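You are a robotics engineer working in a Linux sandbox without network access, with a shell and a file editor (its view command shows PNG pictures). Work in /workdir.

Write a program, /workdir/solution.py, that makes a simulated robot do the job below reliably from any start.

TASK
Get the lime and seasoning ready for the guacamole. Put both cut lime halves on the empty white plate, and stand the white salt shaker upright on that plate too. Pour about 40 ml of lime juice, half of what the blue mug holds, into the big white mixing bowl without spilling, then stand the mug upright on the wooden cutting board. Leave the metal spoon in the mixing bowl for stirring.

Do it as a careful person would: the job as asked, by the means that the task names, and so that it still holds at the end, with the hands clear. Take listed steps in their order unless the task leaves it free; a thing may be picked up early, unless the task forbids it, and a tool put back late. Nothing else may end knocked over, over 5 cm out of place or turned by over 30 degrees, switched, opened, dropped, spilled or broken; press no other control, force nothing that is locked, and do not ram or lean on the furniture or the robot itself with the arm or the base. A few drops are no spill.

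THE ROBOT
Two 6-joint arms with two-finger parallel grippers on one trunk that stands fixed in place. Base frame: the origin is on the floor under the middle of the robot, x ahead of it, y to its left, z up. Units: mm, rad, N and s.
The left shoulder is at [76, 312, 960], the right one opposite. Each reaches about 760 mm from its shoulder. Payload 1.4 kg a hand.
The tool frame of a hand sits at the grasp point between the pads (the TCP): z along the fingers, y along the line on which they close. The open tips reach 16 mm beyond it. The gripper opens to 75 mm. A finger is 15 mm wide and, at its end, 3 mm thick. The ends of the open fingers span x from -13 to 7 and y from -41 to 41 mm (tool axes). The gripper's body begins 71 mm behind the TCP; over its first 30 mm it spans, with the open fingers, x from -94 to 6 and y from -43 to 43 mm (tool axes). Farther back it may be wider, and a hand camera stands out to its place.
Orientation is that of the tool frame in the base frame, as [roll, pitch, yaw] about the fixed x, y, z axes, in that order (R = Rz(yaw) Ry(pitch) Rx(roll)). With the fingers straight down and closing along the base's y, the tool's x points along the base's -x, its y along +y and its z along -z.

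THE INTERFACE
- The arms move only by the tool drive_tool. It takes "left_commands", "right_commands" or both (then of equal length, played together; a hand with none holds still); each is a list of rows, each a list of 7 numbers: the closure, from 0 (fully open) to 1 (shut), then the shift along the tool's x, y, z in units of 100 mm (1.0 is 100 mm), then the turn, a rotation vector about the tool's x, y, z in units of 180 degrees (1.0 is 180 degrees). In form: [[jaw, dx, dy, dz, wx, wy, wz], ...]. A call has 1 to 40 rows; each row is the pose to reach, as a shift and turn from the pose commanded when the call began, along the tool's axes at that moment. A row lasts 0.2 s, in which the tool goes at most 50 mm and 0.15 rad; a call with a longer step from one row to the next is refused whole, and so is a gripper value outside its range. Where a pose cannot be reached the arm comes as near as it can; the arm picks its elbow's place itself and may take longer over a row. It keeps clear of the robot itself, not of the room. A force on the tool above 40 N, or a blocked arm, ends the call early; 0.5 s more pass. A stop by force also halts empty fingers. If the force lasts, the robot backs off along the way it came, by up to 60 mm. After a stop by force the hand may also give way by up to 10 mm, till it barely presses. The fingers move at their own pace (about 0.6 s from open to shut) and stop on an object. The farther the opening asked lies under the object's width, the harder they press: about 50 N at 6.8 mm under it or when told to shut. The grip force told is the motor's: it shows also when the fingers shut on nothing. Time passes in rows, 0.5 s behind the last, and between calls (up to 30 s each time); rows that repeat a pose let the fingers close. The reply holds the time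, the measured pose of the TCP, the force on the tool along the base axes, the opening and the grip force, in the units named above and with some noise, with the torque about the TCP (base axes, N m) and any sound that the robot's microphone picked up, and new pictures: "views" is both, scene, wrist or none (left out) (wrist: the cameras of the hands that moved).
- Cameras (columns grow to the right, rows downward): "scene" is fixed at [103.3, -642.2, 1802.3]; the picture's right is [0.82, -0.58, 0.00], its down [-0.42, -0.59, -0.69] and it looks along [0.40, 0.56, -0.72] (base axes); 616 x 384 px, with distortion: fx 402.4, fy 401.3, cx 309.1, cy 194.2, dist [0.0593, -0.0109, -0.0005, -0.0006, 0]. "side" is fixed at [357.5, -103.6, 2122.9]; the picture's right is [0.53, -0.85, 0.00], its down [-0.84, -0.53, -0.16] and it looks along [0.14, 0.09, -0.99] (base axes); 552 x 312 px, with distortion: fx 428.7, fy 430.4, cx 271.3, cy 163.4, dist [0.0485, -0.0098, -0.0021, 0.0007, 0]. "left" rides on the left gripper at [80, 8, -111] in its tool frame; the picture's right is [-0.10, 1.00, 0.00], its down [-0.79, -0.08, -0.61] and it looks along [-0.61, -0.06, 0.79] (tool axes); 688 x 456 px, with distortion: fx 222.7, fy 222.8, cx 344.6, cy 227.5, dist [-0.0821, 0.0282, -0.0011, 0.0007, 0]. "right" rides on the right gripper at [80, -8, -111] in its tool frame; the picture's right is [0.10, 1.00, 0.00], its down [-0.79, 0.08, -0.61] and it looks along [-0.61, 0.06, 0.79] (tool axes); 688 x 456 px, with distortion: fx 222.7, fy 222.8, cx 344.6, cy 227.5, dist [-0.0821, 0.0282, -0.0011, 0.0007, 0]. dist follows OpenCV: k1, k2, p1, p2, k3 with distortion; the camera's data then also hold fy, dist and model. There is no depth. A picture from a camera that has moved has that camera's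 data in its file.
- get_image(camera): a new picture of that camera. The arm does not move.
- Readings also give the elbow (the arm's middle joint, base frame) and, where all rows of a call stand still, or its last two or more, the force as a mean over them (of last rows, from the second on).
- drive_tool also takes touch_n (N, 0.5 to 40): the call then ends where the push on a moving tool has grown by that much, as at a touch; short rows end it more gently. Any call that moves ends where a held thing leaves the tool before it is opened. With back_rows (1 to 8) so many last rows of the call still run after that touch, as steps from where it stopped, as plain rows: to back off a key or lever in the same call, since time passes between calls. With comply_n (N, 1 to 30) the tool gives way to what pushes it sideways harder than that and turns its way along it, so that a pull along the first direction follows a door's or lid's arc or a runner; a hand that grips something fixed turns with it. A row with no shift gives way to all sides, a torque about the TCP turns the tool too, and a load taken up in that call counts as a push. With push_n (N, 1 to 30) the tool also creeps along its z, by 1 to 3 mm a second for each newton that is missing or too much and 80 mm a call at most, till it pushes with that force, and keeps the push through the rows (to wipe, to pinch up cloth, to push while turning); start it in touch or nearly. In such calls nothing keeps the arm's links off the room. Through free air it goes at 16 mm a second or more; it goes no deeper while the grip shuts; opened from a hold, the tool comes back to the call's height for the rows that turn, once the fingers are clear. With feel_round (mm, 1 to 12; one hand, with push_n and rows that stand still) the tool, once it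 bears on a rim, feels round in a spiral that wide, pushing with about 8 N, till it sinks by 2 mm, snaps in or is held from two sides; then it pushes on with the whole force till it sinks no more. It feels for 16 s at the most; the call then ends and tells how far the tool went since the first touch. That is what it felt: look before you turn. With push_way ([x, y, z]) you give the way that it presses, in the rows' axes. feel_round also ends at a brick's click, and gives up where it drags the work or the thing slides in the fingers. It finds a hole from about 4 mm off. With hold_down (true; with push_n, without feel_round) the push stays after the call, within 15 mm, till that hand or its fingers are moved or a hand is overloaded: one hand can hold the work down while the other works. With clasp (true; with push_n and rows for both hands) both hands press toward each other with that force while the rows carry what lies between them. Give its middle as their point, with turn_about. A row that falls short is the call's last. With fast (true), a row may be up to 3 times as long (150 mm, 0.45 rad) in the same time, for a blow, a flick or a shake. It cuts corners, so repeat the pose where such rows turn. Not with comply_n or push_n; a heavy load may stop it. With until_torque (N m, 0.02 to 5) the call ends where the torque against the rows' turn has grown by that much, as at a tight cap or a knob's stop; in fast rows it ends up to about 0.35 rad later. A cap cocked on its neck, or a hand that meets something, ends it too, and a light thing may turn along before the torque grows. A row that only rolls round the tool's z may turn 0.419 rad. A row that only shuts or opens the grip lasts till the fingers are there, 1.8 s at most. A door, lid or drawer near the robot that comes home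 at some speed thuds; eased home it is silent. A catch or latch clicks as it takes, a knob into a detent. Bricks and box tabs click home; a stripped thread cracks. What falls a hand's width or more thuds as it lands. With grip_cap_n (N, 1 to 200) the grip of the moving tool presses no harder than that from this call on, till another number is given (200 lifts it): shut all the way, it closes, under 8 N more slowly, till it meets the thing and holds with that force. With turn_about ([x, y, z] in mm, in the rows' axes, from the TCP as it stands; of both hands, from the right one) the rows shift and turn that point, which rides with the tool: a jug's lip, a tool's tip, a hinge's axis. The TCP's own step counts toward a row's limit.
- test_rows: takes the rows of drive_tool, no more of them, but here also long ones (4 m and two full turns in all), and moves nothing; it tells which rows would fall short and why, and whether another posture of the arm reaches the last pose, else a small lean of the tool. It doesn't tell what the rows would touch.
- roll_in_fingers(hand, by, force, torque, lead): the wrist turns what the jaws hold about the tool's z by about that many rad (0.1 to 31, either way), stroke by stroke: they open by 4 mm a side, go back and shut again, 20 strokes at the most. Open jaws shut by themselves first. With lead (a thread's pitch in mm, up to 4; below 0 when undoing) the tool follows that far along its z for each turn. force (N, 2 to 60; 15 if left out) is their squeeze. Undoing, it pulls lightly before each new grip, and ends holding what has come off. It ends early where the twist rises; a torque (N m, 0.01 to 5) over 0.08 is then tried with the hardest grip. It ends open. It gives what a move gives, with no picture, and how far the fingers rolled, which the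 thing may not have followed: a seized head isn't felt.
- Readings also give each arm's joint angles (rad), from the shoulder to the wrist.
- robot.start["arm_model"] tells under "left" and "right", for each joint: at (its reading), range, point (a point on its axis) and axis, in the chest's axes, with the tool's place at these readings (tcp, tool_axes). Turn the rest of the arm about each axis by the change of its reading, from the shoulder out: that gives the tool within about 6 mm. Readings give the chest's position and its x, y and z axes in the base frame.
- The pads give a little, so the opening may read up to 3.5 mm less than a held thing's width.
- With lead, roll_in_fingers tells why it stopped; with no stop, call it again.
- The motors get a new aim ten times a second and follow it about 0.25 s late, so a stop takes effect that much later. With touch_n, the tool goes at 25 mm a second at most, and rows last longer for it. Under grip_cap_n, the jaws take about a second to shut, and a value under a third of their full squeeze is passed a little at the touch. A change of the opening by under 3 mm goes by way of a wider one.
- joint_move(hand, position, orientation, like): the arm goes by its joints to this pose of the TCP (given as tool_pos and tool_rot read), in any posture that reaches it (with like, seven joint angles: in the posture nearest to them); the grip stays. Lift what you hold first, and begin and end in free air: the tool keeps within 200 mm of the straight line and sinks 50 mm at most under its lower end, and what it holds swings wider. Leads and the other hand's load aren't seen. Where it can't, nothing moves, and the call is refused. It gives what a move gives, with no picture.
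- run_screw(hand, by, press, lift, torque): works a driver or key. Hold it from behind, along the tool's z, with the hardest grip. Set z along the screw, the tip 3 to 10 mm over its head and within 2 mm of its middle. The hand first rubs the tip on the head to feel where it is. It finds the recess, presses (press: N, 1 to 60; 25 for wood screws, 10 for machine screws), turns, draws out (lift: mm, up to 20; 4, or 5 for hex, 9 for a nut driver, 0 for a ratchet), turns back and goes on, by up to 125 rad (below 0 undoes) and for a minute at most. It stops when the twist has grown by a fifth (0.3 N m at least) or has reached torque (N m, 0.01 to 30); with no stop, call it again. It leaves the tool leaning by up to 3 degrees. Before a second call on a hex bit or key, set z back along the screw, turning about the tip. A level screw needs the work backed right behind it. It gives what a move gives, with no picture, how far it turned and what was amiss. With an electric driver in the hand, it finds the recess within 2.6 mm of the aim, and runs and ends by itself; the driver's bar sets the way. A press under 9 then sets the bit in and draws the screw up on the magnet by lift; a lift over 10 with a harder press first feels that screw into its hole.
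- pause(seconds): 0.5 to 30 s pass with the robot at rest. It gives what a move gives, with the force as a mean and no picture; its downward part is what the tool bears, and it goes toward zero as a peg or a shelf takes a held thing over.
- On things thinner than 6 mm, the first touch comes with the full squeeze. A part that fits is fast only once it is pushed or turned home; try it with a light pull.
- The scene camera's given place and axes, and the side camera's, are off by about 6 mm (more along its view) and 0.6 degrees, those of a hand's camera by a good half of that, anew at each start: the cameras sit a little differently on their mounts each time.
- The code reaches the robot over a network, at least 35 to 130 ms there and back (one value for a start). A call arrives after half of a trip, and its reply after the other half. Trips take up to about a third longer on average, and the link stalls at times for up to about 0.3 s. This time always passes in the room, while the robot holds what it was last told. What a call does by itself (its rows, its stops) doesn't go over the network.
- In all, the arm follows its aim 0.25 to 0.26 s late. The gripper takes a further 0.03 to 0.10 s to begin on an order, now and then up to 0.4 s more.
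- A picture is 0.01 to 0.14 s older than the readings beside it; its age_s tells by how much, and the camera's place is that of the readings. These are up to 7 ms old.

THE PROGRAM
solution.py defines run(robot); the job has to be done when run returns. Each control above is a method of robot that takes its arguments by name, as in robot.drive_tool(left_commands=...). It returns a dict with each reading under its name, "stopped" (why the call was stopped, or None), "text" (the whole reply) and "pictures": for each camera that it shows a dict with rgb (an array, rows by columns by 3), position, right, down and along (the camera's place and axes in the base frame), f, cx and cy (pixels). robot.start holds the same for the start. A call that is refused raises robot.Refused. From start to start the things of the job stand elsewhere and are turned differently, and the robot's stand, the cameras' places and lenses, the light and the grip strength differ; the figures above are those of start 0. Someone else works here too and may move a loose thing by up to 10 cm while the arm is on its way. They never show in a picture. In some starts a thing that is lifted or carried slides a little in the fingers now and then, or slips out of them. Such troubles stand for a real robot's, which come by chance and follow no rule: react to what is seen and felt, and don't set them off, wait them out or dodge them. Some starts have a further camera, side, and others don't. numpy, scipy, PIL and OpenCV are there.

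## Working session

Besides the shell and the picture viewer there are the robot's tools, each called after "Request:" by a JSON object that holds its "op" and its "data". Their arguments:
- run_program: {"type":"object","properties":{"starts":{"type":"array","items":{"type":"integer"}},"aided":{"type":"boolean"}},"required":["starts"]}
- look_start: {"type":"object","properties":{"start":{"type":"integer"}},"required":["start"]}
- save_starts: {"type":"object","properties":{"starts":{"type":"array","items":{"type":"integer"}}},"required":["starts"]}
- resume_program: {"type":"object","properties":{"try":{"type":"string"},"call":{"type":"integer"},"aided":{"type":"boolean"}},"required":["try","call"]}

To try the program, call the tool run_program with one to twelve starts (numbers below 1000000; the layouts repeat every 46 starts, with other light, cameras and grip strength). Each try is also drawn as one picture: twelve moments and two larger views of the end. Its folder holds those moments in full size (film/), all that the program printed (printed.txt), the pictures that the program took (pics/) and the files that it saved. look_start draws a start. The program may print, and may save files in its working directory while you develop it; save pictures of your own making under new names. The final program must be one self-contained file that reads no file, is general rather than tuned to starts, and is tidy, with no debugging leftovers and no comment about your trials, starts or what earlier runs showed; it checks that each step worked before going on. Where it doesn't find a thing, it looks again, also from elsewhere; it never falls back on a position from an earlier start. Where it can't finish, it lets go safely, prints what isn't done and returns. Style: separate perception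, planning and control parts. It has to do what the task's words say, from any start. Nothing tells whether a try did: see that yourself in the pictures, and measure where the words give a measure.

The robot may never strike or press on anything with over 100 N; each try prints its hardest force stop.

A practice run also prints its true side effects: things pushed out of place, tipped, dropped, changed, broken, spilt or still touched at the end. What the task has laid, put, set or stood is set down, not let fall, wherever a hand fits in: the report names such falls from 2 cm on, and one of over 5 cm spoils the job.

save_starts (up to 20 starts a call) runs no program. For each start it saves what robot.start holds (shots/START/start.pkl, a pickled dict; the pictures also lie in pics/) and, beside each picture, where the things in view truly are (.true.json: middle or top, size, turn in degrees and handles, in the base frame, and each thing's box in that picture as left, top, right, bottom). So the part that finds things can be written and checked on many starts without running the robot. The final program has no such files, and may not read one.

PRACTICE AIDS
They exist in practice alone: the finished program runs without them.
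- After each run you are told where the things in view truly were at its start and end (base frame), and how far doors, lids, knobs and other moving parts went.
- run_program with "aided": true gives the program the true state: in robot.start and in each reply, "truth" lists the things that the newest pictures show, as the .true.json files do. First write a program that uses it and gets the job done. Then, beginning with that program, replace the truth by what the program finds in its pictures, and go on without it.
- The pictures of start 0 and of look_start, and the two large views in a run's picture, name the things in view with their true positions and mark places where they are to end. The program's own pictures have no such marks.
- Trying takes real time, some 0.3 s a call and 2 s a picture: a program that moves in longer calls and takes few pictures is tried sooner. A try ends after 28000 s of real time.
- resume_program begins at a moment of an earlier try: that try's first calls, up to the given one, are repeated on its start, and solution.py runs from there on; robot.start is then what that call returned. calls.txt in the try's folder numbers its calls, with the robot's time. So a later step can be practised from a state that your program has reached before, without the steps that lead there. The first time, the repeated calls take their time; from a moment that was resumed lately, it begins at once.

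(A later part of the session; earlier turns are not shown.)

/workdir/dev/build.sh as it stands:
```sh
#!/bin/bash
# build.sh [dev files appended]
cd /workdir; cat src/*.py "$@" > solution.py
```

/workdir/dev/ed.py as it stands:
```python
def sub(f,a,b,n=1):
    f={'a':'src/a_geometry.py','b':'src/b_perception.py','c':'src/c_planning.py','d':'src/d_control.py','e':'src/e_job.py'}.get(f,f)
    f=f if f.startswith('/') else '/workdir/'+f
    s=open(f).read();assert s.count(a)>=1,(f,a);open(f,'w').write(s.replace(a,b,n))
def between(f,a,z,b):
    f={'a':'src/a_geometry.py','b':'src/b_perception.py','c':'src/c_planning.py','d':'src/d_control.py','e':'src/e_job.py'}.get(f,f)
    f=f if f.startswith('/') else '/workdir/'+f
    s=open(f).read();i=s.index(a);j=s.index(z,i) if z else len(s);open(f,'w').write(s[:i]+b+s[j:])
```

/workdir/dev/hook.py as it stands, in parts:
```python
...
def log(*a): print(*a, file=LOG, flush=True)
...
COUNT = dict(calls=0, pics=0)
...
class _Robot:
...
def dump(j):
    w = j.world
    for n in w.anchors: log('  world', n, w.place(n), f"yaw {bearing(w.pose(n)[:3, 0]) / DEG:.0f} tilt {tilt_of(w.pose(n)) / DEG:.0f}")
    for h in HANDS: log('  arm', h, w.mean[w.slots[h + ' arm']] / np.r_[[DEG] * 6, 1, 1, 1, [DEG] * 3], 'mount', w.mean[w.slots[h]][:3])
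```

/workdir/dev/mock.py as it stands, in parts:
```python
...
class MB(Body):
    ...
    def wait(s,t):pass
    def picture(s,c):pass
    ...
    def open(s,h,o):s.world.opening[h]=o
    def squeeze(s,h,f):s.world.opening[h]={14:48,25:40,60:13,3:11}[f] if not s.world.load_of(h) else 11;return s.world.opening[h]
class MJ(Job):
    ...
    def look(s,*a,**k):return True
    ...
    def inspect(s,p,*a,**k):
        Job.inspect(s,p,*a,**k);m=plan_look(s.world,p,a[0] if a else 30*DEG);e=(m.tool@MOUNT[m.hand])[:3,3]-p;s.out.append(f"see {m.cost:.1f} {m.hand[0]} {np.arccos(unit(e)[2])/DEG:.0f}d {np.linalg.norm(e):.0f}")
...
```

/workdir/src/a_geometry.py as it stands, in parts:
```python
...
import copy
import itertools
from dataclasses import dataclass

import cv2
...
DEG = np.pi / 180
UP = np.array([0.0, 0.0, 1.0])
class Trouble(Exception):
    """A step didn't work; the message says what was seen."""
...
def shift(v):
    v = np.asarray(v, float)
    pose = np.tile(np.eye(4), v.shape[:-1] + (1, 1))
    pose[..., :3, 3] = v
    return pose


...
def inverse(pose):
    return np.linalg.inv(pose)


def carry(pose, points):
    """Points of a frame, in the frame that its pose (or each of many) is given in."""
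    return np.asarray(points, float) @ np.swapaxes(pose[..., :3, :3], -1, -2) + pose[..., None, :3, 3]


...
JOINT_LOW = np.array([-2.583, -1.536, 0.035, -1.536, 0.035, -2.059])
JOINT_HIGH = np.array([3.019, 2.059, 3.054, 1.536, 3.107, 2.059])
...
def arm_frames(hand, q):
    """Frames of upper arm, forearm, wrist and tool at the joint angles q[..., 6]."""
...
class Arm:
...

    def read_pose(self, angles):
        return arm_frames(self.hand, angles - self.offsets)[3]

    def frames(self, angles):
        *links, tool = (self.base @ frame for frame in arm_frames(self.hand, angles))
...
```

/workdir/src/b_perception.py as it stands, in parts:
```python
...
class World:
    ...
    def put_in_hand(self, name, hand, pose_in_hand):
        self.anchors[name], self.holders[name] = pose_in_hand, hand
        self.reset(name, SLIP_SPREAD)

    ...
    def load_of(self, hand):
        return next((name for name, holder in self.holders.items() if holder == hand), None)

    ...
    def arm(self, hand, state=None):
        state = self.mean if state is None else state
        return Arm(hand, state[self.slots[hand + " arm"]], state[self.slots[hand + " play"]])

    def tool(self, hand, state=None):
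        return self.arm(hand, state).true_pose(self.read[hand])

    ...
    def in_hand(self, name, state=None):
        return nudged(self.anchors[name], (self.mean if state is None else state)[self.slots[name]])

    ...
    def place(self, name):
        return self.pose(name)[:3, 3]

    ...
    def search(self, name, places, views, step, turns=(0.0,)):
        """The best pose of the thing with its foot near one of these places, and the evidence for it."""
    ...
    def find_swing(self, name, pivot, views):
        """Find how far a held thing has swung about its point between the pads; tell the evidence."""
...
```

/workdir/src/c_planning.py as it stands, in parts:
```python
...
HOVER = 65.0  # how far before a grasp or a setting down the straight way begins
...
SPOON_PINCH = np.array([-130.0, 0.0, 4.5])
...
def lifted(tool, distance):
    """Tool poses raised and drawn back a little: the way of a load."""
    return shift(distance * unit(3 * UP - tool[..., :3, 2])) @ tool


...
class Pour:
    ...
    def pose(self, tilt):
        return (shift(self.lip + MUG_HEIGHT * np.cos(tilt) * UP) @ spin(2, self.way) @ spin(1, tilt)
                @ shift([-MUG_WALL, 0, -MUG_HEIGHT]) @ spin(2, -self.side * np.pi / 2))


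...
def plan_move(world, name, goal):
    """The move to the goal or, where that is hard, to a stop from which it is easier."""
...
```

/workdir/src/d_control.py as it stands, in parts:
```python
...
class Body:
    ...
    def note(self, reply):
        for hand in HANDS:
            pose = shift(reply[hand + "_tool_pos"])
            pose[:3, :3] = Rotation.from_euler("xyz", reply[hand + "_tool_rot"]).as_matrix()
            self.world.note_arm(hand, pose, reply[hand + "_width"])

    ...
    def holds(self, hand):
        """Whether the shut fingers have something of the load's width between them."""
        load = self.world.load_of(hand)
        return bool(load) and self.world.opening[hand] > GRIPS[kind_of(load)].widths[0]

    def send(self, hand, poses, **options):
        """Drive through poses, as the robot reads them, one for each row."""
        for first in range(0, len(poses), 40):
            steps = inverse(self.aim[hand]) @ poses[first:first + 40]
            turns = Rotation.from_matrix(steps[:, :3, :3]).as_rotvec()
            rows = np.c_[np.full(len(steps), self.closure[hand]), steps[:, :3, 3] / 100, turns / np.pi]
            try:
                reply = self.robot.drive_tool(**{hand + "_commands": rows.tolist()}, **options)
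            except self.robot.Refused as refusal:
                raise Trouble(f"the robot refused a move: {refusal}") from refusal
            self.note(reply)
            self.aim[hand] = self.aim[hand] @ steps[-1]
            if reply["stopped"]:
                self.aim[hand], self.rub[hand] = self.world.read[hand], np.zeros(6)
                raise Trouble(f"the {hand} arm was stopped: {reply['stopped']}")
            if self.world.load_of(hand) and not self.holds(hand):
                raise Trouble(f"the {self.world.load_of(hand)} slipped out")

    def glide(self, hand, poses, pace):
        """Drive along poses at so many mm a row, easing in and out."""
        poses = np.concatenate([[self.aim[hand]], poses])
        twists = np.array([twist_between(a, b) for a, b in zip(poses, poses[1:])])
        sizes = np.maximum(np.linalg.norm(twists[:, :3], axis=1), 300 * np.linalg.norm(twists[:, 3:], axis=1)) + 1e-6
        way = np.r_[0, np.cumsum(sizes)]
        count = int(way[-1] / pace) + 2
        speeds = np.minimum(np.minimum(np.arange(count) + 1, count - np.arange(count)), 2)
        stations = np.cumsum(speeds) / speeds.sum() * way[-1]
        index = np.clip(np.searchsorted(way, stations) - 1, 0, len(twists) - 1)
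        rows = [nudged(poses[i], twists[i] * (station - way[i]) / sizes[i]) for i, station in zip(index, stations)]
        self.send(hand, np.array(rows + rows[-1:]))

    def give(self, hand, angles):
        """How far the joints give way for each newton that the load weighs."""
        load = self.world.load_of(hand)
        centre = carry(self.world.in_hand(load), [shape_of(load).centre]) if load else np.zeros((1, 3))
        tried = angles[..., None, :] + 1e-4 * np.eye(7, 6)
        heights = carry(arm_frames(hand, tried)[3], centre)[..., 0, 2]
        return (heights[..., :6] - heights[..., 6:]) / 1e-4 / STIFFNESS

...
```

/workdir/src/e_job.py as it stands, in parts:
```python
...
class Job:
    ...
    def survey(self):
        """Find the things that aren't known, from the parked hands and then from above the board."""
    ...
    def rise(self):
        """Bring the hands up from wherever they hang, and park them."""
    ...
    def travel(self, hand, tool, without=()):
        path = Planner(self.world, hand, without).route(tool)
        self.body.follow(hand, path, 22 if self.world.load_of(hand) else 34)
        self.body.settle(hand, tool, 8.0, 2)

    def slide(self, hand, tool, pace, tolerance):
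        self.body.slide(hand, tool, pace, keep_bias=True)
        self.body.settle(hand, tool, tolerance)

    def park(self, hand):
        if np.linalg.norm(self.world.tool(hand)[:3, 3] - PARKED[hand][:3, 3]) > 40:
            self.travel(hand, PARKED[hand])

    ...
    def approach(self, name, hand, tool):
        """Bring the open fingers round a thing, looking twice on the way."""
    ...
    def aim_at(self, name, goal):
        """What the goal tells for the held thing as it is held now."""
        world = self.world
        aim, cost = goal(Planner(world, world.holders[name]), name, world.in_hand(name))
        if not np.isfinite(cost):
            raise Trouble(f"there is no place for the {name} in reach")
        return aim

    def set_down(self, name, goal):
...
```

Request:
{"op": "run_program", "data": {"starts": [38,6], "aided": true}}

```text
start 38: the program ran to its end; ended at 45 s after 19 calls; force stops 0; side effects: spoon is still touched; picture: runs/010_start38/film.png
truly, at the start (base frame, mm): lime half middle [618.0, -184.0, 948.0], turned -180.0 degrees; side plate top [670.0, -415.0, 921.0], turned -180.0 degrees; lime half middle [554.0, -178.0, 948.0], turned -140.0 degrees; salt shaker middle [782.0, -159.0, 980.0], turned 82.0 degrees; mug middle [512.0, 48.0, 982.0], turned -159.0 degrees; mixing bowl middle [710.0, -10.0, 983.0], turned 180.0 degrees; cutting board top [624.0, -40.0, 935.0], turned 180.0 degrees; spoon middle [583.0, 161.0, 944.0], turned 179.0 degrees; red onion middle [430.0, 600.0, 948.0], turned 180.0 degrees; dishwasher start button middle [412.0, 10.0, 825.0], slid to -0.0 (shut 0.0, open 2.0); cilantro bunch middle [429.0, 747.0, 953.0], turned 180.0 degrees; side plate middle [670.0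, -415.0, 925.0], turned -180.0 degrees; dishwasher power button middle [412.0, 70.0, 825.0], slid to -0.0 (shut 0.0, open 2.0); dishwasher door middle [443.0, -178.0, 524.0], turned to -0.0 degrees (shut 0.0, open 88.0); cutlery drawer middle [517.0, 565.0, 752.0], slid to 0.0 (shut 0.0, open 360.0); cutting board middle [624.0, -40.0, 925.0], turned -179.0 degrees
truly, at the end (base frame, mm): lime half middle [618.0, -184.0, 948.0], turned -180.0 degrees; side plate top [670.0, -415.0, 921.0], turned -180.0 degrees; lime half middle [554.0, -178.0, 948.0], turned -140.0 degrees; salt shaker middle [782.0, -159.0, 980.0], turned 82.0 degrees; mug middle [512.0, 48.0, 982.0], turned -159.0 degrees; mixing bowl middle [710.0, -10.0, 983.0], turned 180.0 degrees; cutting board top [624.0, -40.0, 935.0], turned 180.0 degrees; spoon middle [583.0, 166.0, 944.0], turned 180.0 degrees; kettle switch middle [807.0, 188.0, 953.0], turned to 0.0 degrees (shut 0.0, open 14.0); fork middle [665.0, 355.0, 926.0], turned -3.0 degrees; cutting board middle [624.0, -40.0, 925.0], turned -179.0 degrees; electric kettle middle [899.0, 155.0, 1025.0], turned -120.0 degrees; kettle base middle [918.0, 188.0, 926.0], turned -120.0 degrees; dishwasher power button middle [412.0, 70.0, 825.0], slid to -0.0 (shut 0.0, open 2.0); red tub lid middle [850.0, 365.0, 920.0], turned -172.0 degrees; dishwasher start button middle [412.0, 10.0, 825.0], slid to -0.0 (shut 0.0, open 2.0)
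truly, parts that move: dishwasher start button slides from 0 (shut) to 2 (open) mm: -0 at the start, -0 to -0 on the way, -0 at the end; dishwasher power button slides from 0 (shut) to 2 (open) mm: -0 at the start, -0 to -0 on the way, -0 at the end; dishwasher door turns from 0 (shut) to 88 (open) degrees: -0 at the start, -0 to -0 on the way, -0 at the end; cutlery drawer slides from 0 (shut) to 360 (open) mm: 0 at the start, 0 to 0 on the way, 0 at the end; kettle switch turns from 0 (shut) to 14 (open) degrees: 0 at the start, 0 to 0 on the way, 0 at the end; kettle lid turns from 0 (shut) to 82 (open) degrees: -0 at the start, -0 to -0 on the way, -0 at the end
Traceback (most recent call last):
  File "solution.py", line 1735, in run
    j.take("spoon", move)
    ~~~~~~^^^^^^^^^^^^^^^
  File "solution.py", line 1668, in new
    r = old(self, *a, **k)
  File "solution.py", line 1548, in take
    raise Trouble(f"the fingers shut to {width:.0f} mm on the {name}")
<run_path>.Trouble: the fingers shut to 0 mm on the spoon

start 6: the program ran to its end; ended at 24 s after 8 calls; force stops 1, the hardest at 52 N; side effects: none; picture: runs/010_start6/film.png
truly, at the start (base frame, mm): lime half middle [618.0, -184.0, 948.0], turned -180.0 degrees; side plate top [670.0, -415.0, 921.0], turned -180.0 degrees; lime half middle [554.0, -178.0, 948.0], turned -140.0 degrees; salt shaker middle [681.0, -206.0, 980.0], turned -172.0 degrees; mug middle [502.0, -19.0, 982.0], turned 140.0 degrees; mixing bowl middle [710.0, -10.0, 983.0], turned 180.0 degrees; cutting board top [624.0, -40.0, 935.0], turned 180.0 degrees; spoon middle [542.0, 185.0, 944.0], turned -9.0 degrees; red onion middle [430.0, 600.0, 948.0], turned 180.0 degrees; dishwasher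 start button middle [412.0, 10.0, 825.0], slid to -0.0 (shut 0.0, open 2.0); cilantro bunch middle [429.0, 747.0, 953.0], turned 180.0 degrees; side plate middle [670.0, -415.0, 925.0], turned -180.0 degrees; dishwasher power button middle [412.0, 70.0, 825.0], slid to -0.0 (shut 0.0, open 2.0); dishwasher door middle [443.0, -178.0, 524.0], turned to -0.0 degrees (shut 0.0, open 88.0); cutlery drawer middle [517.0, 565.0, 752.0], slid to 0.0 (shut 0.0, open 360.0); cutting board middle [624.0, -40.0, 925.0], turned -179.0 degrees
truly, at the end (base frame, mm): lime half middle [618.0, -184.0, 948.0], turned -180.0 degrees; side plate top [670.0, -415.0, 921.0], turned -180.0 degrees; lime half middle [554.0, -178.0, 948.0], turned -140.0 degrees; salt shaker middle [681.0, -206.0, 980.0], turned -172.0 degrees; mug middle [502.0, -19.0, 982.0], turned 140.0 degrees; mixing bowl middle [710.0, -10.0, 983.0], turned 180.0 degrees; cutting board top [624.0, -40.0, 935.0], turned 180.0 degrees; spoon middle [542.0, 185.0, 944.0], turned -9.0 degrees; red onion middle [430.0, 600.0, 948.0], turned 180.0 degrees; cilantro bunch middle [429.0, 747.0, 953.0], turned 180.0 degrees; cutlery drawer middle [517.0, 565.0, 752.0], slid to 0.0 (shut 0.0, open 360.0); cilantro bunch middle [433.0, 865.0, 947.0], turned -180.0 degrees
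truly, parts that move: dishwasher start button slides from 0 (shut) to 2 (open) mm: -0 at the start, -0 to -0 on the way, -0 at the end; dishwasher power button slides from 0 (shut) to 2 (open) mm: -0 at the start, -0 to -0 on the way, -0 at the end; dishwasher door turns from 0 (shut) to 88 (open) degrees: -0 at the start, -0 to -0 on the way, -0 at the end; cutlery drawer slides from 0 (shut) to 360 (open) mm: 0 at the start, 0 to 0 on the way, 0 at the end
Traceback (most recent call last):
  File "solution.py", line 1733, in run
    j.inspect(carry(w.pose("spoon"), [[-60, 0, 0]])[0], at=["spoon"]); dump(j); log(tr('spoon'))
    ~~~~~~~~~^^^^^^^^^^^^^^^^^^^^^^^^^^^^^^^^^^^^^^^^^^^^^^^^^^^^^^^^
  File "solution.py", line 1469, in inspect
    self.travel(move.hand, move.tool)
    ~~~~~~~~~~~^^^^^^^^^^^^^^^^^^^^^^
  File "solution.py", line 1508, in travel
    self.body.follow(hand, path, 22 if self.world.load_of(hand) else 34)
    ~~~~~~~~~~~~~~~~^^^^^^^^^^^^^^^^^^^^^^^^^^^^^^^^^^^^^^^^^^^^^^^^^^^^
  File "solution.py", line 1393, in follow
    self.glide(hand, self.world.arm(hand).read_pose(path + sags + rubs + bias)[1:], pace)
    ~~~~~~~~~~^^^^^^^^^^^^^^^^^^^^^^^^^^^^^^^^^^^^^^^^^^^^^^^^^^^^^^^^^^^^^^^^^^^^^^^^^^^
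  File "solution.py", line 1364, in glide
    self.send(hand, np.array(rows + rows[-1:]))
    ~~~~~~~~~^^^^^^^^^^^^^^^^^^^^^^^^^^^^^^^^^^
  File "solution.py", line 1668, in new
    r = old(self, *a, **k)
  File "solution.py", line 1349, in send
    raise Trouble(f"the {hand} arm was stopped: {reply['stopped']}")
<run_path>.Trouble: the left arm was stopped: stopped in row 13 (left hand): the force on the tool passed its limit at 52 N (the readings are from after the stop); the commanded pose is now the measured one
```

```bash
cd /workdir && cut -c1-260 runs/010_start38/log.txt | head -70; echo; cut -c1-260 runs/010_start6/log.txt | head -60
```

```text
    call 1 t=2.2 l rows 8 at [ 268.2  378.8 1149.5] p35 lead [ 2.3 -0.4  4.9] F [-0.2, 0.8, -3.3] w 75.0 g 0.1 
    call 2 t=4.0 r rows 6 at [ 294.8 -300.5  995.4] p10 lead [2.  0.  3.3] F [-0.1, 0.4, -2.7] w 75.2 g 0.1 
    call 3 t=6.0 r rows 7 at [ 269.6 -379.4 1149.5] p35 lead [ 1.3 -1.2  0.8] F [-0.9, 3.3, -6.5] w 75.2 g 0.1 
SURVEY cpu 1
  search board [608. -52. 915.] yaw 0 merit 0.79
  search bowl [700.5 -21.5 935. ] yaw 0 merit 0.96
  search mug [519.5  40.5 935. ] yaw -164 merit 0.74
  see 4 scene dtool [0. 0. 0.] [0. 0. 0.] boa:0.90/0.88 bow:1.00/0.97 mug:0.73/0.98
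  see 5 side dtool [0. 0. 0.] [0. 0. 0.] boa:0.88/0.97 bow:1.00/1.00 mug:0.80/1.00
  see 6 left dtool [-3.1 -2.5  0.5] [-0.9 -1.2  0.3] boa:0.75/0.95 bow:0.59/0.92 mug:0.69/0.82
  see 7 right dtool [-5.7  1.9 -1.9] [ 2.3  1.2 -1. ] boa:0.73/1.00 bow:0.75/0.91 mug:0.64/0.97
  search plate [ 664.8 -415.8  915. ] yaw 0 merit 3.84
  search first lime [ 552.8 -179.8  935. ] yaw 0 merit 3.50
  search second lime [ 617.8 -189.8  935. ] yaw 0 merit 3.12
  search salt [ 777.8 -159.8  935. ] yaw 0 merit 1.30
  search spoon [517.8 160.2 935. ] yaw 179 merit 2.82
  see 4 scene dtool [0. 0. 0.] [0. 0. 0.] boa:0.86/0.91 bow:0.94/1.00 mug:0.73/0.98 pla:1.00/1.00 fir:1.00/0.85 sec:0.58/0.82 sal:0.36/1.00 spo:1.00/0.94
  see 5 side dtool [0. 0. 0.] [0. 0. 0.] boa:0.85/0.98 bow:1.00/0.99 mug:0.78/1.00 pla:1.00/1.00 fir:1.00/1.00 sec:1.00/1.00 sal:1.00/1.00 spo:1.00/0.90
  see 6 left dtool [-0.6 -0.3  0.6] [ 0.1 -0.   0.1] boa:0.69/1.00 bow:0.61/0.92 mug:0.69/0.82 pla:1.00/0.91 fir:0.86/1.00 sec:0.92/0.92 spo:1.00/0.91
  see 7 right dtool [ 1.2 -0.5 -0.3] [-0.  -0.   0.1] boa:0.71/1.00 bow:0.75/0.91 mug:0.69/0.88 pla:0.91/1.00 fir:0.85/0.88 sec:0.61/0.82 spo:0.42/0.38
  world board [621.2 -41.9 914.8] yaw 1 tilt 0
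  world bowl [707.4 -11.9 935. ] yaw 0 tilt 0
  world mug [526.7  52.7 935.2] yaw -158 tilt 0
  world plate [ 667.1 -416.1  915. ] yaw 0 tilt 0
  world first lime [ 551.9 -180.2  935. ] yaw 0 tilt 0
  world second lime [ 616.1 -186.4  935. ] yaw 0 tilt 0
  world salt [ 777.4 -160.1  935. ] yaw 0 tilt 0
  world spoon [518.7 159.3 935. ] yaw 179 tilt 0
  arm left [-0.1 -0.2 -0.  -0.6 -0.8  0.8 -4.8  0.2 -1.2 -0.1 -0.2  0. ] mount [ 0.1 -0.2  5.7]
  arm right [-0.1  0.2  0.1  1.3 -0.7  1.4 -0.6 -2.4  0.5  0.1 -0.1 -0.1] mount [-2.   0.5 -5.3]
PARK right cpu 18
    call 8 t=27.0 l rows 16 at [ 588.7  147.5 1039.7] p42 lead [ 0.8 -1.3 -4.5] F [1.3, 1.0, 1.4] w 75.0 g 0.1 
   settled [-1.3  0.5 -3.8]
  see 9 left dtool [ 2.1  1.1 -4.8] [ 0.6  0.5 -0.1] boa:0.22/1.00 bow:0.68/0.95 mug:0.38/0.83 spo:0.55/0.90 pla:0.12/1.00
  world board [621.1 -42.2 914.8] yaw 1 tilt 0
  world bowl [707.1 -12.2 935. ] yaw 0 tilt 0
  world mug [526.7  52.7 935.2] yaw -159 tilt 0
  world plate [ 666.4 -416.5  915. ] yaw 0 tilt 0
  world first lime [ 551.6 -180.3  935. ] yaw 0 tilt 0
  world second lime [ 615.8 -186.6  935. ] yaw 0 tilt 0
  world salt [ 777.  -160.5  935. ] yaw 0 tilt 0
  world spoon [517.4 159.  935. ] yaw 180 tilt 0
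  arm left [-0.3  0.4 -0.  -0.6 -1.1  0.4 -4.1 -0.3 -0.9  0.2 -0.3  0.1] mount [ 0.  -0.3  5.7]
  arm right [-0.2  0.1  0.1  1.3 -0.7  1.4 -0.8 -2.3  0.6  0.1 -0.1 -0.1] mount [-2.   0.5 -5.3]
[{'name': 'spoon', 'centre': [583.0, 161.0, 944.0], 'size': [189.0, 39.0, 18.0], 'yaw': 179.0, 'tilt': 0, 'foot_top_z': [935.0, 953.0], 'handles': [[609.0, 161.0, 943.0]]}]
TAKE spoon cpu 22
PARK right cpu 22
    call 10 t=32.7 l rows 2 at [ 592.9  149.  1030.8] p41 lead [-1.3 -1.7 -0.4] F [-0.8, 0.8, -1.1] w 33.4 g 0.1 
    call 11 t=34.1 l rows 4 at [ 607.7  166.7 1002.2] p47 lead [0.7 2.8 5.9] F [7.5, -2.7, 2.9] w 33.4 g 0.0 
   settled [ 0.9 -0.1  4. ]
  see 12 left dtool [-0.9 -2.1 -1.2] [-0.1  0.2 -0.2] boa:0.21/1.00 bow:0.49/0.91 mug:0.33/1.00 spo:0.63/0.96
  see 13 scene dtool [0. 0. 0.] [0. 0. 0.] boa:0.67/0.89 bow:0.67/1.00 mug:0.09/1.00 pla:1.00/1.00 sal:0.36/1.00 spo:0.97/0.84
    call 14 t=37.7 l rows 6 at [626.5 164.9 975.7] p48 lead [ 5.3  1.1 -0.4] F [-7.6, 1.9, -1.0] w 33.4 g 0.0 
    call 15 t=38.9 l rows 3 at [628.9 161.9 971.8] p48 lead [ 3.3 -1.3 -0.6] F [-6.3, 0.8, -0.8] w 33.4 g 0.0 
   settled [-1.   1.6 -0.1]
  see 16 left dtool [0.9 1.7 0.3] [ 0.1 -0.  -0.1] boa:0.19/0.93 bow:0.51/0.92 mug:0.26/1.00 spo:0.65/0.84
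    call 17 t=41.4 l rows 5 at [639.6 160.7 951.9] p48 lead [ 4.2 -1.5 -2.5] F [-6.0, 0.9, -1.6] w 33.4 g 0.1 
    call 18 t=42.5 l rows 3 at [640.6 160.2 950. ] p48 lead [ 4.1 -2.3 -2.3] F [-5.6, 1.2, -0.7] w 33.4 g 0.0 
   settled [ 0.  -0.2  0.2]
    call 19 t=44.9 l rows 3 at [644.7 159.1 953.6] p49 lead [-0.  -1.2 -5.9] F [-1.9, 0.5, 0.7] w 0.0 g 45.8 {'grip_cap_n': 25}
Traceback (most recent call last):
  File "solution.py", line 1735, in run
    j.take("spoon", move)
    ~~~~~~^^^^^^^^^^^^^^^
  File "solution.py", line 1668, in new
    r = old(self, *a, **k)
  File "solution.py", line 1548, in take
    raise Trouble(f"the fingers shut to {width:.0f} mm on the {name}")
<run_path>.Trouble: the fingers shut to 0 mm on the spoon


    !! None left hand out of reach, approached as far as the arm can: row 1 (row 1: joint 4 at its end (1 is at the shoulder); short by 8.0 mm and 0.017 rad)
    call 1 t=0.8 l rows 8 at [ 235.5  459.2 1036.7] p1 lead [ 35.  -80.8 117.7] F [0.9, 3.1, 1.8] w 75.1 g 0.0 
    call 2 t=2.6 r rows 6 at [ 295.7 -300.3  994.8] p10 lead [0.4 0.2 3.9] F [0.4, -0.7, -2.5] w 75.1 g 0.1 
    call 3 t=4.6 r rows 7 at [ 271.9 -381.4 1150.8] p35 lead [-1.   0.8 -0.5] F [0.4, 0.9, -3.7] w 75.1 g 0.1 
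SURVEY cpu 1
  search board [608. -24. 915.] yaw 0 merit 0.52
  search bowl [707.5  -0.5 935. ] yaw 0 merit 0.92
  search mug [ 634.5 -201.5  935. ] yaw 28 merit 0.25
  see 4 scene dtool [0. 0. 0.] [0. 0. 0.] boa:0.60/0.97 bow:0.97/0.94
  search mug [514.1 -33.1 935. ] yaw 140 merit 0.87
  see 5 side dtool [0. 0. 0.] [0. 0. 0.] boa:0.90/0.95 bow:1.00/1.00 mug:0.83/0.94
  see 6 left dtool [-3.3  8.5 -1.9] [ 1.6 -3.1 -5.5] boa:0.31/0.93 bow:0.34/0.79 mug:0.67/0.95
  see 7 right dtool [ 3.4 -1.2  2.6] [-1.  -1.9  2.3] boa:0.76/0.96 bow:0.54/1.00 mug:0.72/0.76
  search plate [ 670.1 -411.4  915. ] yaw 0 merit 3.29
  search first lime [ 618.1 -185.4  935. ] yaw 0 merit 2.77
  search second lime [ 553.1 -175.4  935. ] yaw 0 merit 2.80
  search salt [ 683.1 -205.4  935. ] yaw 0 merit 2.75
  search spoon [613.1 174.6 935. ] yaw -9 merit 1.64
  see 4 scene dtool [0. 0. 0.] [0. 0. 0.] boa:0.46/1.00 bow:1.00/0.94 mug:0.23/1.00 pla:1.00/1.00 fir:0.94/0.76 sec:0.44/1.00 sal:1.00/1.00 spo:1.00/0.62
  see 5 side dtool [0. 0. 0.] [0. 0. 0.] boa:0.90/0.94 bow:1.00/1.00 mug:0.83/0.94 pla:1.00/1.00 fir:1.00/1.00 sec:1.00/1.00 sal:1.00/1.00 spo:1.00/0.90
  see 6 left dtool [0.4 1.1 0.8] [ 0.1  0.  -0.1] boa:0.27/1.00 bow:0.34/0.79 mug:0.67/0.92 pla:0.43/0.77 sec:0.54/0.57 sal:0.33/1.00
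  see 7 right dtool [ 0.4 -0.1  0.7] [-0.1 -0.   0.1] boa:0.63/1.00 bow:0.56/1.00 mug:0.72/0.76 pla:1.00/1.00 fir:0.78/0.93 sec:0.85/0.94 sal:0.53/1.00 spo:0.80/0.43
  world board [625.5 -38.8 914.9] yaw 1 tilt 0
  world bowl [710.8  -8.2 935. ] yaw 0 tilt 0
  world mug [517.9 -29.7 935.1] yaw 139 tilt 0
  world plate [ 671.  -413.3  915. ] yaw 0 tilt 0
  world first lime [ 619.9 -182.2  935. ] yaw 0 tilt 0
  world second lime [ 555.7 -176.3  935. ] yaw 0 tilt 0
  world salt [ 682.2 -204.5  934.9] yaw 0 tilt 0
  world spoon [608.5 177.3 935. ] yaw -9 tilt 0
  arm left [  0.4  -0.2  -0.   -3.1  -0.5  -5.  -13.    2.4  -1.6  -0.   -0.2  -0.2] mount [ 2.7  0.8 -0.7]
  arm right [ 0.2 -0.1 -0.1 -1.3 -0.9 -1.8 -3.9 -1.1 -0.2 -0.  -0.1  0.1] mount [0.2 0.8 2.8]
PARK right cpu 17
    !! stopped in row 13 (left hand): the force on the tool passed its limit at 52 N (the readings are from after the stop); the commanded pose is now the measured one stops so far: 1, the hardest at 52 N | stopped in row 13 (left hand): the force on the tool 
Traceback (most recent call last):
  File "solution.py", line 1733, in run
    j.inspect(carry(w.pose("spoon"), [[-60, 0, 0]])[0], at=["spoon"]); dump(j); log(tr('spoon'))
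    ~~~~~~~~~^^^^^^^^^^^^^^^^^^^^^^^^^^^^^^^^^^^^^^^^^^^^^^^^^^^^^^^^
  File "solution.py", line 1469, in inspect
    self.travel(move.hand, move.tool)
    ~~~~~~~~~~~^^^^^^^^^^^^^^^^^^^^^^
  File "solution.py", line 1508, in travel
    self.body.follow(hand, path, 22 if self.world.load_of(hand) else 34)
    ~~~~~~~~~~~~~~~~^^^^^^^^^^^^^^^^^^^^^^^^^^^^^^^^^^^^^^^^^^^^^^^^^^^^
  File "solution.py", line 1393, in follow
    self.glide(hand, self.world.arm(hand).read_pose(path + sags + rubs + bias)[1:], pace)
    ~~~~~~~~~~^^^^^^^^^^^^^^^^^^^^^^^^^^^^^^^^^^^^^^^^^^^^^^^^^^^^^^^^^^^^^^^^^^^^^^^^^^^
  File "solution.py", line 1364, in glide
    self.send(hand, np.array(rows + rows[-1:]))
    ~~~~~~~~~^^^^^^^^^^^^^^^^^^^^^^^^^^^^^^^^^^
  File "solution.py", line 1668, in new
    r = old(self, *a, **k)
  File "solution.py", line 1349, in send
    raise Trouble(f"the {hand} arm was stopped: {reply['stopped']}")
<run_path>.Trouble: the left arm was stopped: stopped in row 13 (left hand): the force on the tool passed its limit at 52 N (the readings are from after the stop); the commanded pose is now the measured one
```

```bash
cd /workdir && grep -h "out of reach" runs/*/log.txt | cut -c1-250 | head; ls runs/010_start38 runs/010_start38/film; cat dev/mont.py; cat dev/v3.py
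```

```text
    !! None right hand out of reach, approached as far as the arm can: row 1 (row 1: the arm can't take that pose from this posture; short by 0.0 mm and 0.052 rad) | right joints allow a turn about the tool's z of: [2.094, -1.92]
    !! None right hand out of reach, approached as far as the arm can: row 10 (row 10: joint 4 at its end (1 is at the shoulder); short by 9.0 mm and 0.017 rad) | right joints allow a turn about the tool's z of: [2.618, -1.745]
    !! None left hand out of reach, approached as far as the arm can: row 1 (row 1: joint 4 at its end (1 is at the shoulder); short by 8.0 mm and 0.017 rad)
runs/010_start38:
calls.txt
film
film.png
joints.pkl
log.txt
pics
printed.txt
solution.py
v004.jpg
v005.jpg
v006.jpg
v007.jpg
v009.jpg
v012.jpg
v013.jpg
v016.jpg
w004.pkl
w005.pkl
w006.pkl
w007.pkl
w009.pkl
w012.pkl
w013.pkl
w016.pkl

runs/010_start38/film:
00_0s.png
01_6s.png
02_6s.png
03_6s.png
04_27s.png
05_27s.png
06_33s.png
07_33s.png
08_34s.png
09_41s.png
10_41s.png
11_45s.png
import sys,cv2,numpy as np
def mont(files,cols,scale=1,out='dev/m.png',labels=None):
    ims=[cv2.imread(f) if isinstance(f,str) else f for f in files]
    ims=[cv2.resize(i,None,fx=scale,fy=scale,interpolation=cv2.INTER_CUBIC if scale>1 else cv2.INTER_AREA) for i in ims]
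    h=max(i.shape[0] for i in ims);w=max(i.shape[1] for i in ims)
    rows=(len(ims)+cols-1)//cols
    M=np.zeros((rows*h,cols*w,3),np.uint8)
    for k,i in enumerate(ims):
        r,c=divmod(k,cols);M[r*h:r*h+i.shape[0],c*w:c*w+i.shape[1]]=i
        lab=labels[k] if labels else (files[k][-28:] if isinstance(files[k],str) else '')
        cv2.putText(M,str(lab),(c*w+3,r*h+14),0,0.45,(0,255,255),1)
    cv2.imwrite(out,M)
if __name__=='__main__':
    mont(sys.argv[4:],int(sys.argv[2]),float(sys.argv[3]),sys.argv[1])
exec(open('/workdir/dev/lib.py').read())
run,cam=sys.argv[1],sys.argv[2];b=np.array(eval(sys.argv[3]),float);hw,hh,cols,sc=eval(sys.argv[4]);sl=eval(sys.argv[5]) if len(sys.argv)>5 else slice(None)
ims=[];labs=[]
for f in sorted(glob.glob(f'runs/{run}/pics/*_{cam}.png'))[sl]:
    d=json.load(open(f[:-3]+'json'));im=cv2.imread(f);d['rgb']=im
    v=View('x',d);c=v.project(b[None])[0].astype(int)
    ims.append(np.uint8(np.clip(im[max(0,c[1]-hh):c[1]+hh,max(0,c[0]-hw):c[0]+hw]*1.3,0,255)));labs.append(f.split('/')[-1][:3])
mont(ims,cols,sc,labels=labs)
```

View /workdir/runs/010_start38/v016.jpg

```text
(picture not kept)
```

```bash
cd /workdir && python -c "
import cv2
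im=cv2.imread('runs/010_start38/film.png');print(im.shape);print(cv2.imread('runs/010_start38/film/11_45s.png').shape)"; ls runs/010_start38/pics
```

```text
(1000, 1280, 3)
(400, 640, 3)
000_left.json
000_left.png
000_right.json
000_right.png
000_scene.json
000_scene.png
000_side.json
000_side.png
005_scene.json
005_scene.png
006_side.json
006_side.png
007_left.json
007_left.png
008_right.json
008_right.png
011_left.json
011_left.png
015_left.json
015_left.png
016_scene.json
016_scene.png
019_left.json
019_left.png
```

View /workdir/runs/010_start38/film.png

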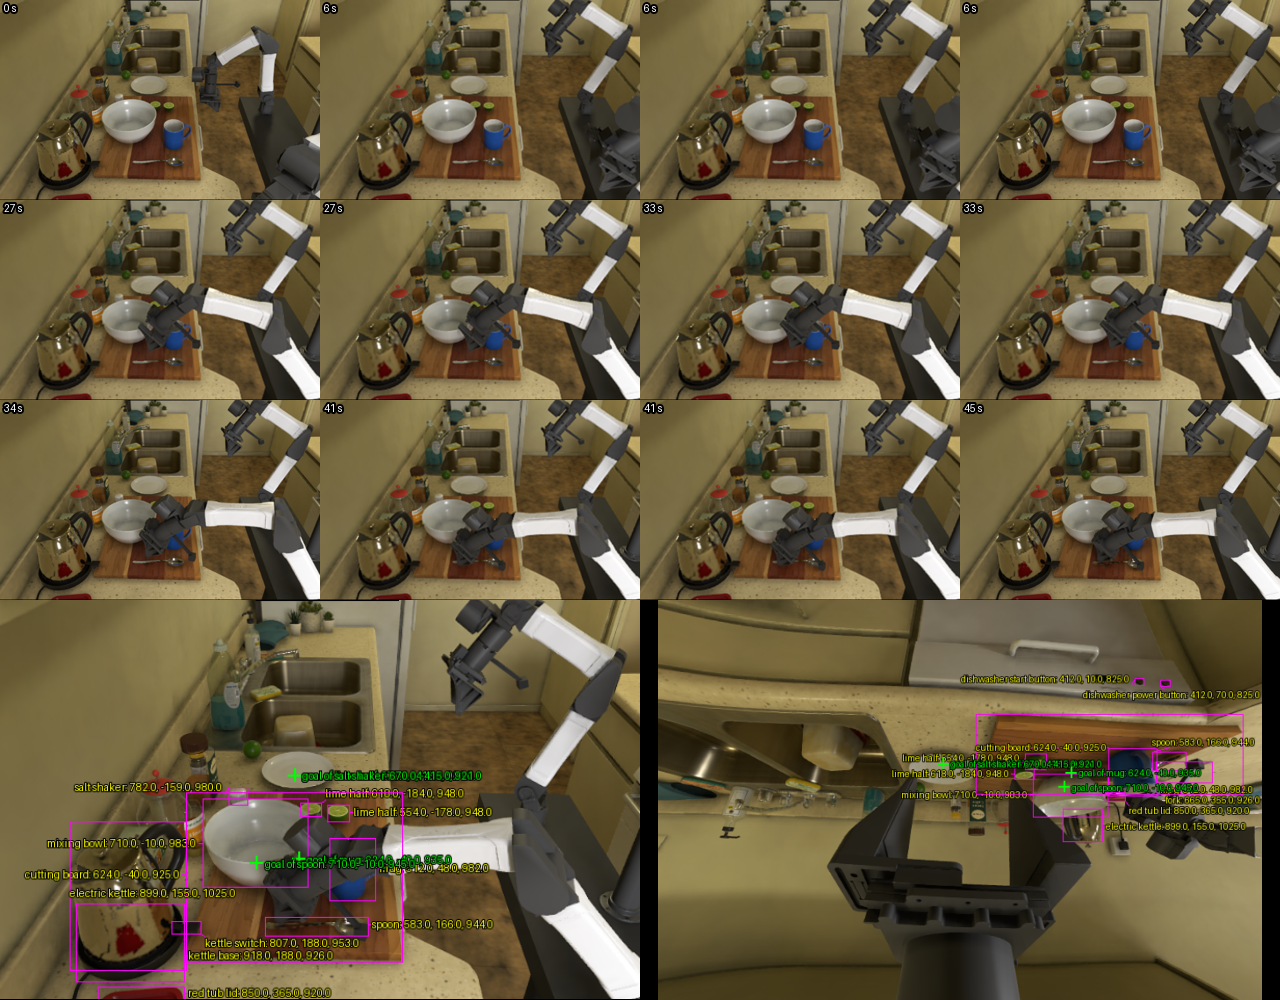

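```bash
cd /workdir/dev && python - <<'E'
from ed import *
sub('a',"import itertools\n","import itertools\nimport re\n")
sub('a','''    def read_pose(self, angles):
        return arm_frames(self.hand, angles - self.offsets)[3]
''','''    def read_pose(self, angles):
        """The pose that the robot would read at true angles, kept within the joints' ranges."""
        return arm_frames(self.hand, np.clip(angles - self.offsets, JOINT_LOW + 0.01, JOINT_HIGH - 0.01))[3]
''')
between('d','    def send(self','    def glide(self','''    def send(self, hand, poses, **options):
        """Drive through poses, as the robot reads them, one for each row."""
        while len(poses):
            steps = inverse(self.aim[hand]) @ poses[:40]
            turns = Rotation.from_matrix(steps[:, :3, :3]).as_rotvec()
            rows = np.c_[np.full(len(steps), self.closure[hand]), steps[:, :3, 3] / 100, turns / np.pi]
            try:
                reply = self.robot.drive_tool(**{hand + "_commands": rows.tolist()}, **options)
            except self.robot.Refused as refusal:
                raise Trouble(f"the robot refused a move: {refusal}") from refusal
            self.note(reply)
            if reply["stopped"]:
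                self.aim[hand], self.rub[hand] = self.world.read[hand], np.zeros(6)
                raise Trouble(f"the {hand} arm was stopped: {reply['stopped']}")
            short = re.search(r"out of reach.*?row (\\d+)", reply["text"])
            if short:
                angles = self.world.angles(hand)
                self.aim[hand] = self.world.arm(hand).read_pose(angles + self.weight[hand] * self.give(hand, angles))
            else:
                self.aim[hand] = self.aim[hand] @ steps[-1]
            poses = poses[int(short[1]) if short else 40:]
            if self.world.load_of(hand) and not self.holds(hand):
                raise Trouble(f"the {self.world.load_of(hand)} slipped out")

''')
E
cat > x4.py <<'E'


def tr(name):
    return [{k: v for k, v in t.items() if k not in ('box','handles','name')} for t in COUNT.get('truth', []) if t.get('name') == name][:1]


def run(robot):
    j = Job(_Robot(robot)); w = j.world; b = j.body
    try:
        j.rise(); j.survey()
        j.inspect(carry(w.pose("spoon"), [[-60, 0, 0]])[0], at=["spoon"]); log(tr('spoon'))
        move = plan_move(w, "spoon", hanging); h = move.hand
        j.approach("spoon", h, move.tool)
        j.look(h); log(tr('spoon'))
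        t = w.tool(h)
        for d in (4, 8, 12):
            b.slide(h, shift(-d * UP) @ t, 4); log('DOWN', d, (w.tool(h) - t)[:3, 3])
        j.look(h); log(tr('spoon'))
        for o in (20, 14):
            b.open(h, o)
        width = b.squeeze(h, 6)
        j.look(h); log(tr('spoon'))
        w.put_in_hand('spoon', h, inverse(w.tool(h)) @ w.pose('spoon'))
        b.slide(h, lifted(t, HOVER), 10)
        j.look(h); log(tr('spoon'))
        j.travel(h, j.aim_at("spoon", hanging) @ inverse(w.in_hand("spoon")))
        j.look(h, 'scene'); log(tr('spoon'))
        for f in (5, 3, 2, 1.2):
            b.squeeze(h, f); b.wait(1.0)
            m = w.find_swing("spoon", SPOON_PINCH, [b.picture(c) for c in (h, 'scene')])
            log('CAP', f, 'merit', m, 'slope', np.arcsin(-w.pose('spoon')[2, 0]) / DEG, w.place('spoon'), tr('spoon'))
        b.squeeze(h, 25)
        m = w.find_swing("spoon", SPOON_PINCH, [b.picture(c) for c in (h, *b.cameras)])
        log('CAP', f, 'merit', m, 'slope', np.arcsin(-w.pose('spoon')[2, 0]) / DEG, w.place('spoon'), tr('spoon'))
        j.look(h)
        j.set_down("spoon", into_bowl)
        j.look(h, *b.cameras); log(tr('spoon'))
        j.park(h); j.look(*b.cameras); dump(j)
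    except Exception:
        log(traceback.format_exc()); print(traceback.format_exc()[-300:])
E
cd ..; dev/build.sh dev/hook.py dev/x4.py
```

```text
(no output)
```

Request:
{"op": "run_program", "data": {"starts": [38,6], "aided": true}}

```text
start 38: the program ran to its end; ended at 60 s after 33 calls; force stops 0; side effects: none; picture: runs/011_start38/film.png
truly, at the start (base frame, mm): lime half middle [618.0, -184.0, 948.0], turned -180.0 degrees; side plate top [670.0, -415.0, 921.0], turned -180.0 degrees; lime half middle [554.0, -178.0, 948.0], turned -140.0 degrees; salt shaker middle [782.0, -159.0, 980.0], turned 82.0 degrees; mug middle [512.0, 48.0, 982.0], turned -159.0 degrees; mixing bowl middle [710.0, -10.0, 983.0], turned 180.0 degrees; cutting board top [624.0, -40.0, 935.0], turned 180.0 degrees; spoon middle [583.0, 161.0, 944.0], turned 179.0 degrees; red onion middle [430.0, 600.0, 948.0], turned 180.0 degrees; dishwasher start button middle [412.0, 10.0, 825.0], slid to -0.0 (shut 0.0, open 2.0); cilantro bunch middle [429.0, 747.0, 953.0], turned 180.0 degrees; side plate middle [670.0, -415.0, 925.0], turned -180.0 degrees; dishwasher power button middle [412.0, 70.0, 825.0], slid to -0.0 (shut 0.0, open 2.0); dishwasher door middle [443.0, -178.0, 524.0], turned to -0.0 degrees (shut 0.0, open 88.0); cutlery drawer middle [517.0, 565.0, 752.0], slid to 0.0 (shut 0.0, open 360.0); cutting board middle [624.0, -40.0, 925.0], turned -179.0 degrees
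truly, at the end (base frame, mm): lime half middle [618.0, -184.0, 948.0], turned -180.0 degrees; side plate top [670.0, -415.0, 921.0], turned -180.0 degrees; lime half middle [554.0, -178.0, 948.0], turned -140.0 degrees; salt shaker middle [782.0, -159.0, 980.0], turned 82.0 degrees; mug middle [512.0, 48.0, 982.0], turned -159.0 degrees; mixing bowl middle [710.0, -10.0, 983.0], turned -180.0 degrees; cutting board top [624.0, -40.0, 935.0], turned 180.0 degrees; spoon middle [572.0, 174.0, 944.0], turned 169.0 degrees; kettle switch middle [807.0, 188.0, 953.0], turned to 0.0 degrees (shut 0.0, open 14.0); cutting board middle [624.0, -40.0, 925.0], turned -179.0 degrees; fork middle [665.0, 355.0, 926.0], turned -3.0 degrees; electric kettle middle [899.0, 155.0, 1025.0], turned -120.0 degrees; dishwasher power button middle [412.0, 70.0, 825.0], slid to -0.0 (shut 0.0, open 2.0); kettle lid middle [917.0, 186.0, 1110.0], turned to -0.0 degrees (shut 0.0, open 82.0); dishwasher start button middle [412.0, 10.0, 825.0], slid to -0.0 (shut 0.0, open 2.0); kettle base middle [918.0, 188.0, 926.0], turned -120.0 degrees
truly, parts that move: dishwasher start button slides from 0 (shut) to 2 (open) mm: -0 at the start, -0 to -0 on the way, -0 at the end; dishwasher power button slides from 0 (shut) to 2 (open) mm: -0 at the start, -0 to -0 on the way, -0 at the end; dishwasher door turns from 0 (shut) to 88 (open) degrees: -0 at the start, -0 to -0 on the way, -0 at the end; cutlery drawer slides from 0 (shut) to 360 (open) mm: 0 at the start, 0 to 0 on the way, 0 at the end; kettle switch turns from 0 (shut) to 14 (open) degrees: 0 at the start, 0 to 0 on the way, 0 at the end; kettle lid turns from 0 (shut) to 82 (open) degrees: -0 at the start, -0 to -0 on the way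, -0 at the end
 1676, in new
    r = old(self, *a, **k)
  File "solution.py", line 1350, in send
    raise Trouble(f"the {hand} arm was stopped: {reply['stopped']}")
<run_path>.Trouble: the left arm was stopped: stopped in row 4 (left hand): the held thing left the tool; the commanded pose is now the measured one

start 6: the program ran to its end; ended at 79 s after 51 calls; force stops 0; side effects: spoon is still touched; picture: runs/011_start6/film.png
truly, at the start (base frame, mm): lime half middle [618.0, -184.0, 948.0], turned -180.0 degrees; side plate top [670.0, -415.0, 921.0], turned -180.0 degrees; lime half middle [554.0, -178.0, 948.0], turned -140.0 degrees; salt shaker middle [681.0, -206.0, 980.0], turned -172.0 degrees; mug middle [502.0, -19.0, 982.0], turned 140.0 degrees; mixing bowl middle [710.0, -10.0, 983.0], turned 180.0 degrees; cutting board top [624.0, -40.0, 935.0], turned 180.0 degrees; spoon middle [542.0, 185.0, 944.0], turned -9.0 degrees; red onion middle [430.0, 600.0, 948.0], turned 180.0 degrees; dishwasher start button middle [412.0, 10.0, 825.0], slid to -0.0 (shut 0.0, open 2.0); cilantro bunch middle [429.0, 747.0, 953.0], turned 180.0 degrees; side plate middle [670.0, -415.0, 925.0], turned -180.0 degrees; dishwasher power button middle [412.0, 70.0, 825.0], slid to -0.0 (shut 0.0, open 2.0); dishwasher door middle [443.0, -178.0, 524.0], turned to -0.0 degrees (shut 0.0, open 88.0); cutlery drawer middle [517.0, 565.0, 752.0], slid to 0.0 (shut 0.0, open 360.0); cutting board middle [624.0, -40.0, 925.0], turned -179.0 degrees
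truly, at the end (base frame, mm): lime half middle [618.0, -184.0, 948.0], turned -180.0 degrees; side plate top [670.0, -415.0, 921.0], turned -180.0 degrees; lime half middle [554.0, -178.0, 948.0], turned -140.0 degrees; salt shaker middle [681.0, -206.0, 980.0], turned -172.0 degrees; mug middle [502.0, -19.0, 982.0], turned 140.0 degrees; mixing bowl middle [710.0, -10.0, 983.0], turned 180.0 degrees; cutting board top [624.0, -40.0, 935.0], turned 180.0 degrees; spoon middle [523.0, 166.0, 1050.0], turned -15.0 degrees; dishwasher power button middle [412.0, 70.0, 825.0], slid to -0.0 (shut 0.0, open 2.0); cutting board middle [624.0, -40.0, 925.0], turned -179.0 degrees; fork middle [665.0, 355.0, 926.0], turned -3.0 degrees; dishwasher start button middle [412.0, 10.0, 825.0], slid to -0.0 (shut 0.0, open 2.0); kettle switch middle [807.0, 188.0, 953.0], turned to 0.0 degrees (shut 0.0, open 14.0); kettle lid middle [917.0, 186.0, 1110.0], turned to -0.0 degrees (shut 0.0, open 82.0); electric kettle middle [899.0, 155.0, 1025.0], turned -120.0 degrees
truly, parts that move: dishwasher start button slides from 0 (shut) to 2 (open) mm: -0 at the start, -0 to -0 on the way, -0 at the end; dishwasher power button slides from 0 (shut) to 2 (open) mm: -0 at the start, -0 to -0 on the way, -0 at the end; dishwasher door turns from 0 (shut) to 88 (open) degrees: -0 at the start, -0 to -0 on the way, -0 at the end; cutlery drawer slides from 0 (shut) to 360 (open) mm: 0 at the start, 0 to 0 on the way, 0 at the end; kettle switch turns from 0 (shut) to 14 (open) degrees: 0 at the start, 0 to 0 on the way, 0 at the end; kettle lid turns from 0 (shut) to 82 (open) degrees: -0 at the start, -0 to -0 on the way, -0 at the end
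l(hand, lifted(self.aim_at(name, goal) @ inverse(world.in_hand(name)), HOVER))
                             ~~~~~~~~~~~^^^^^^^^^^^^
  File "solution.py", line 1571, in aim_at
    raise Trouble(f"there is no place for the {name} in reach")
<run_path>.Trouble: there is no place for the spoon in reach
```

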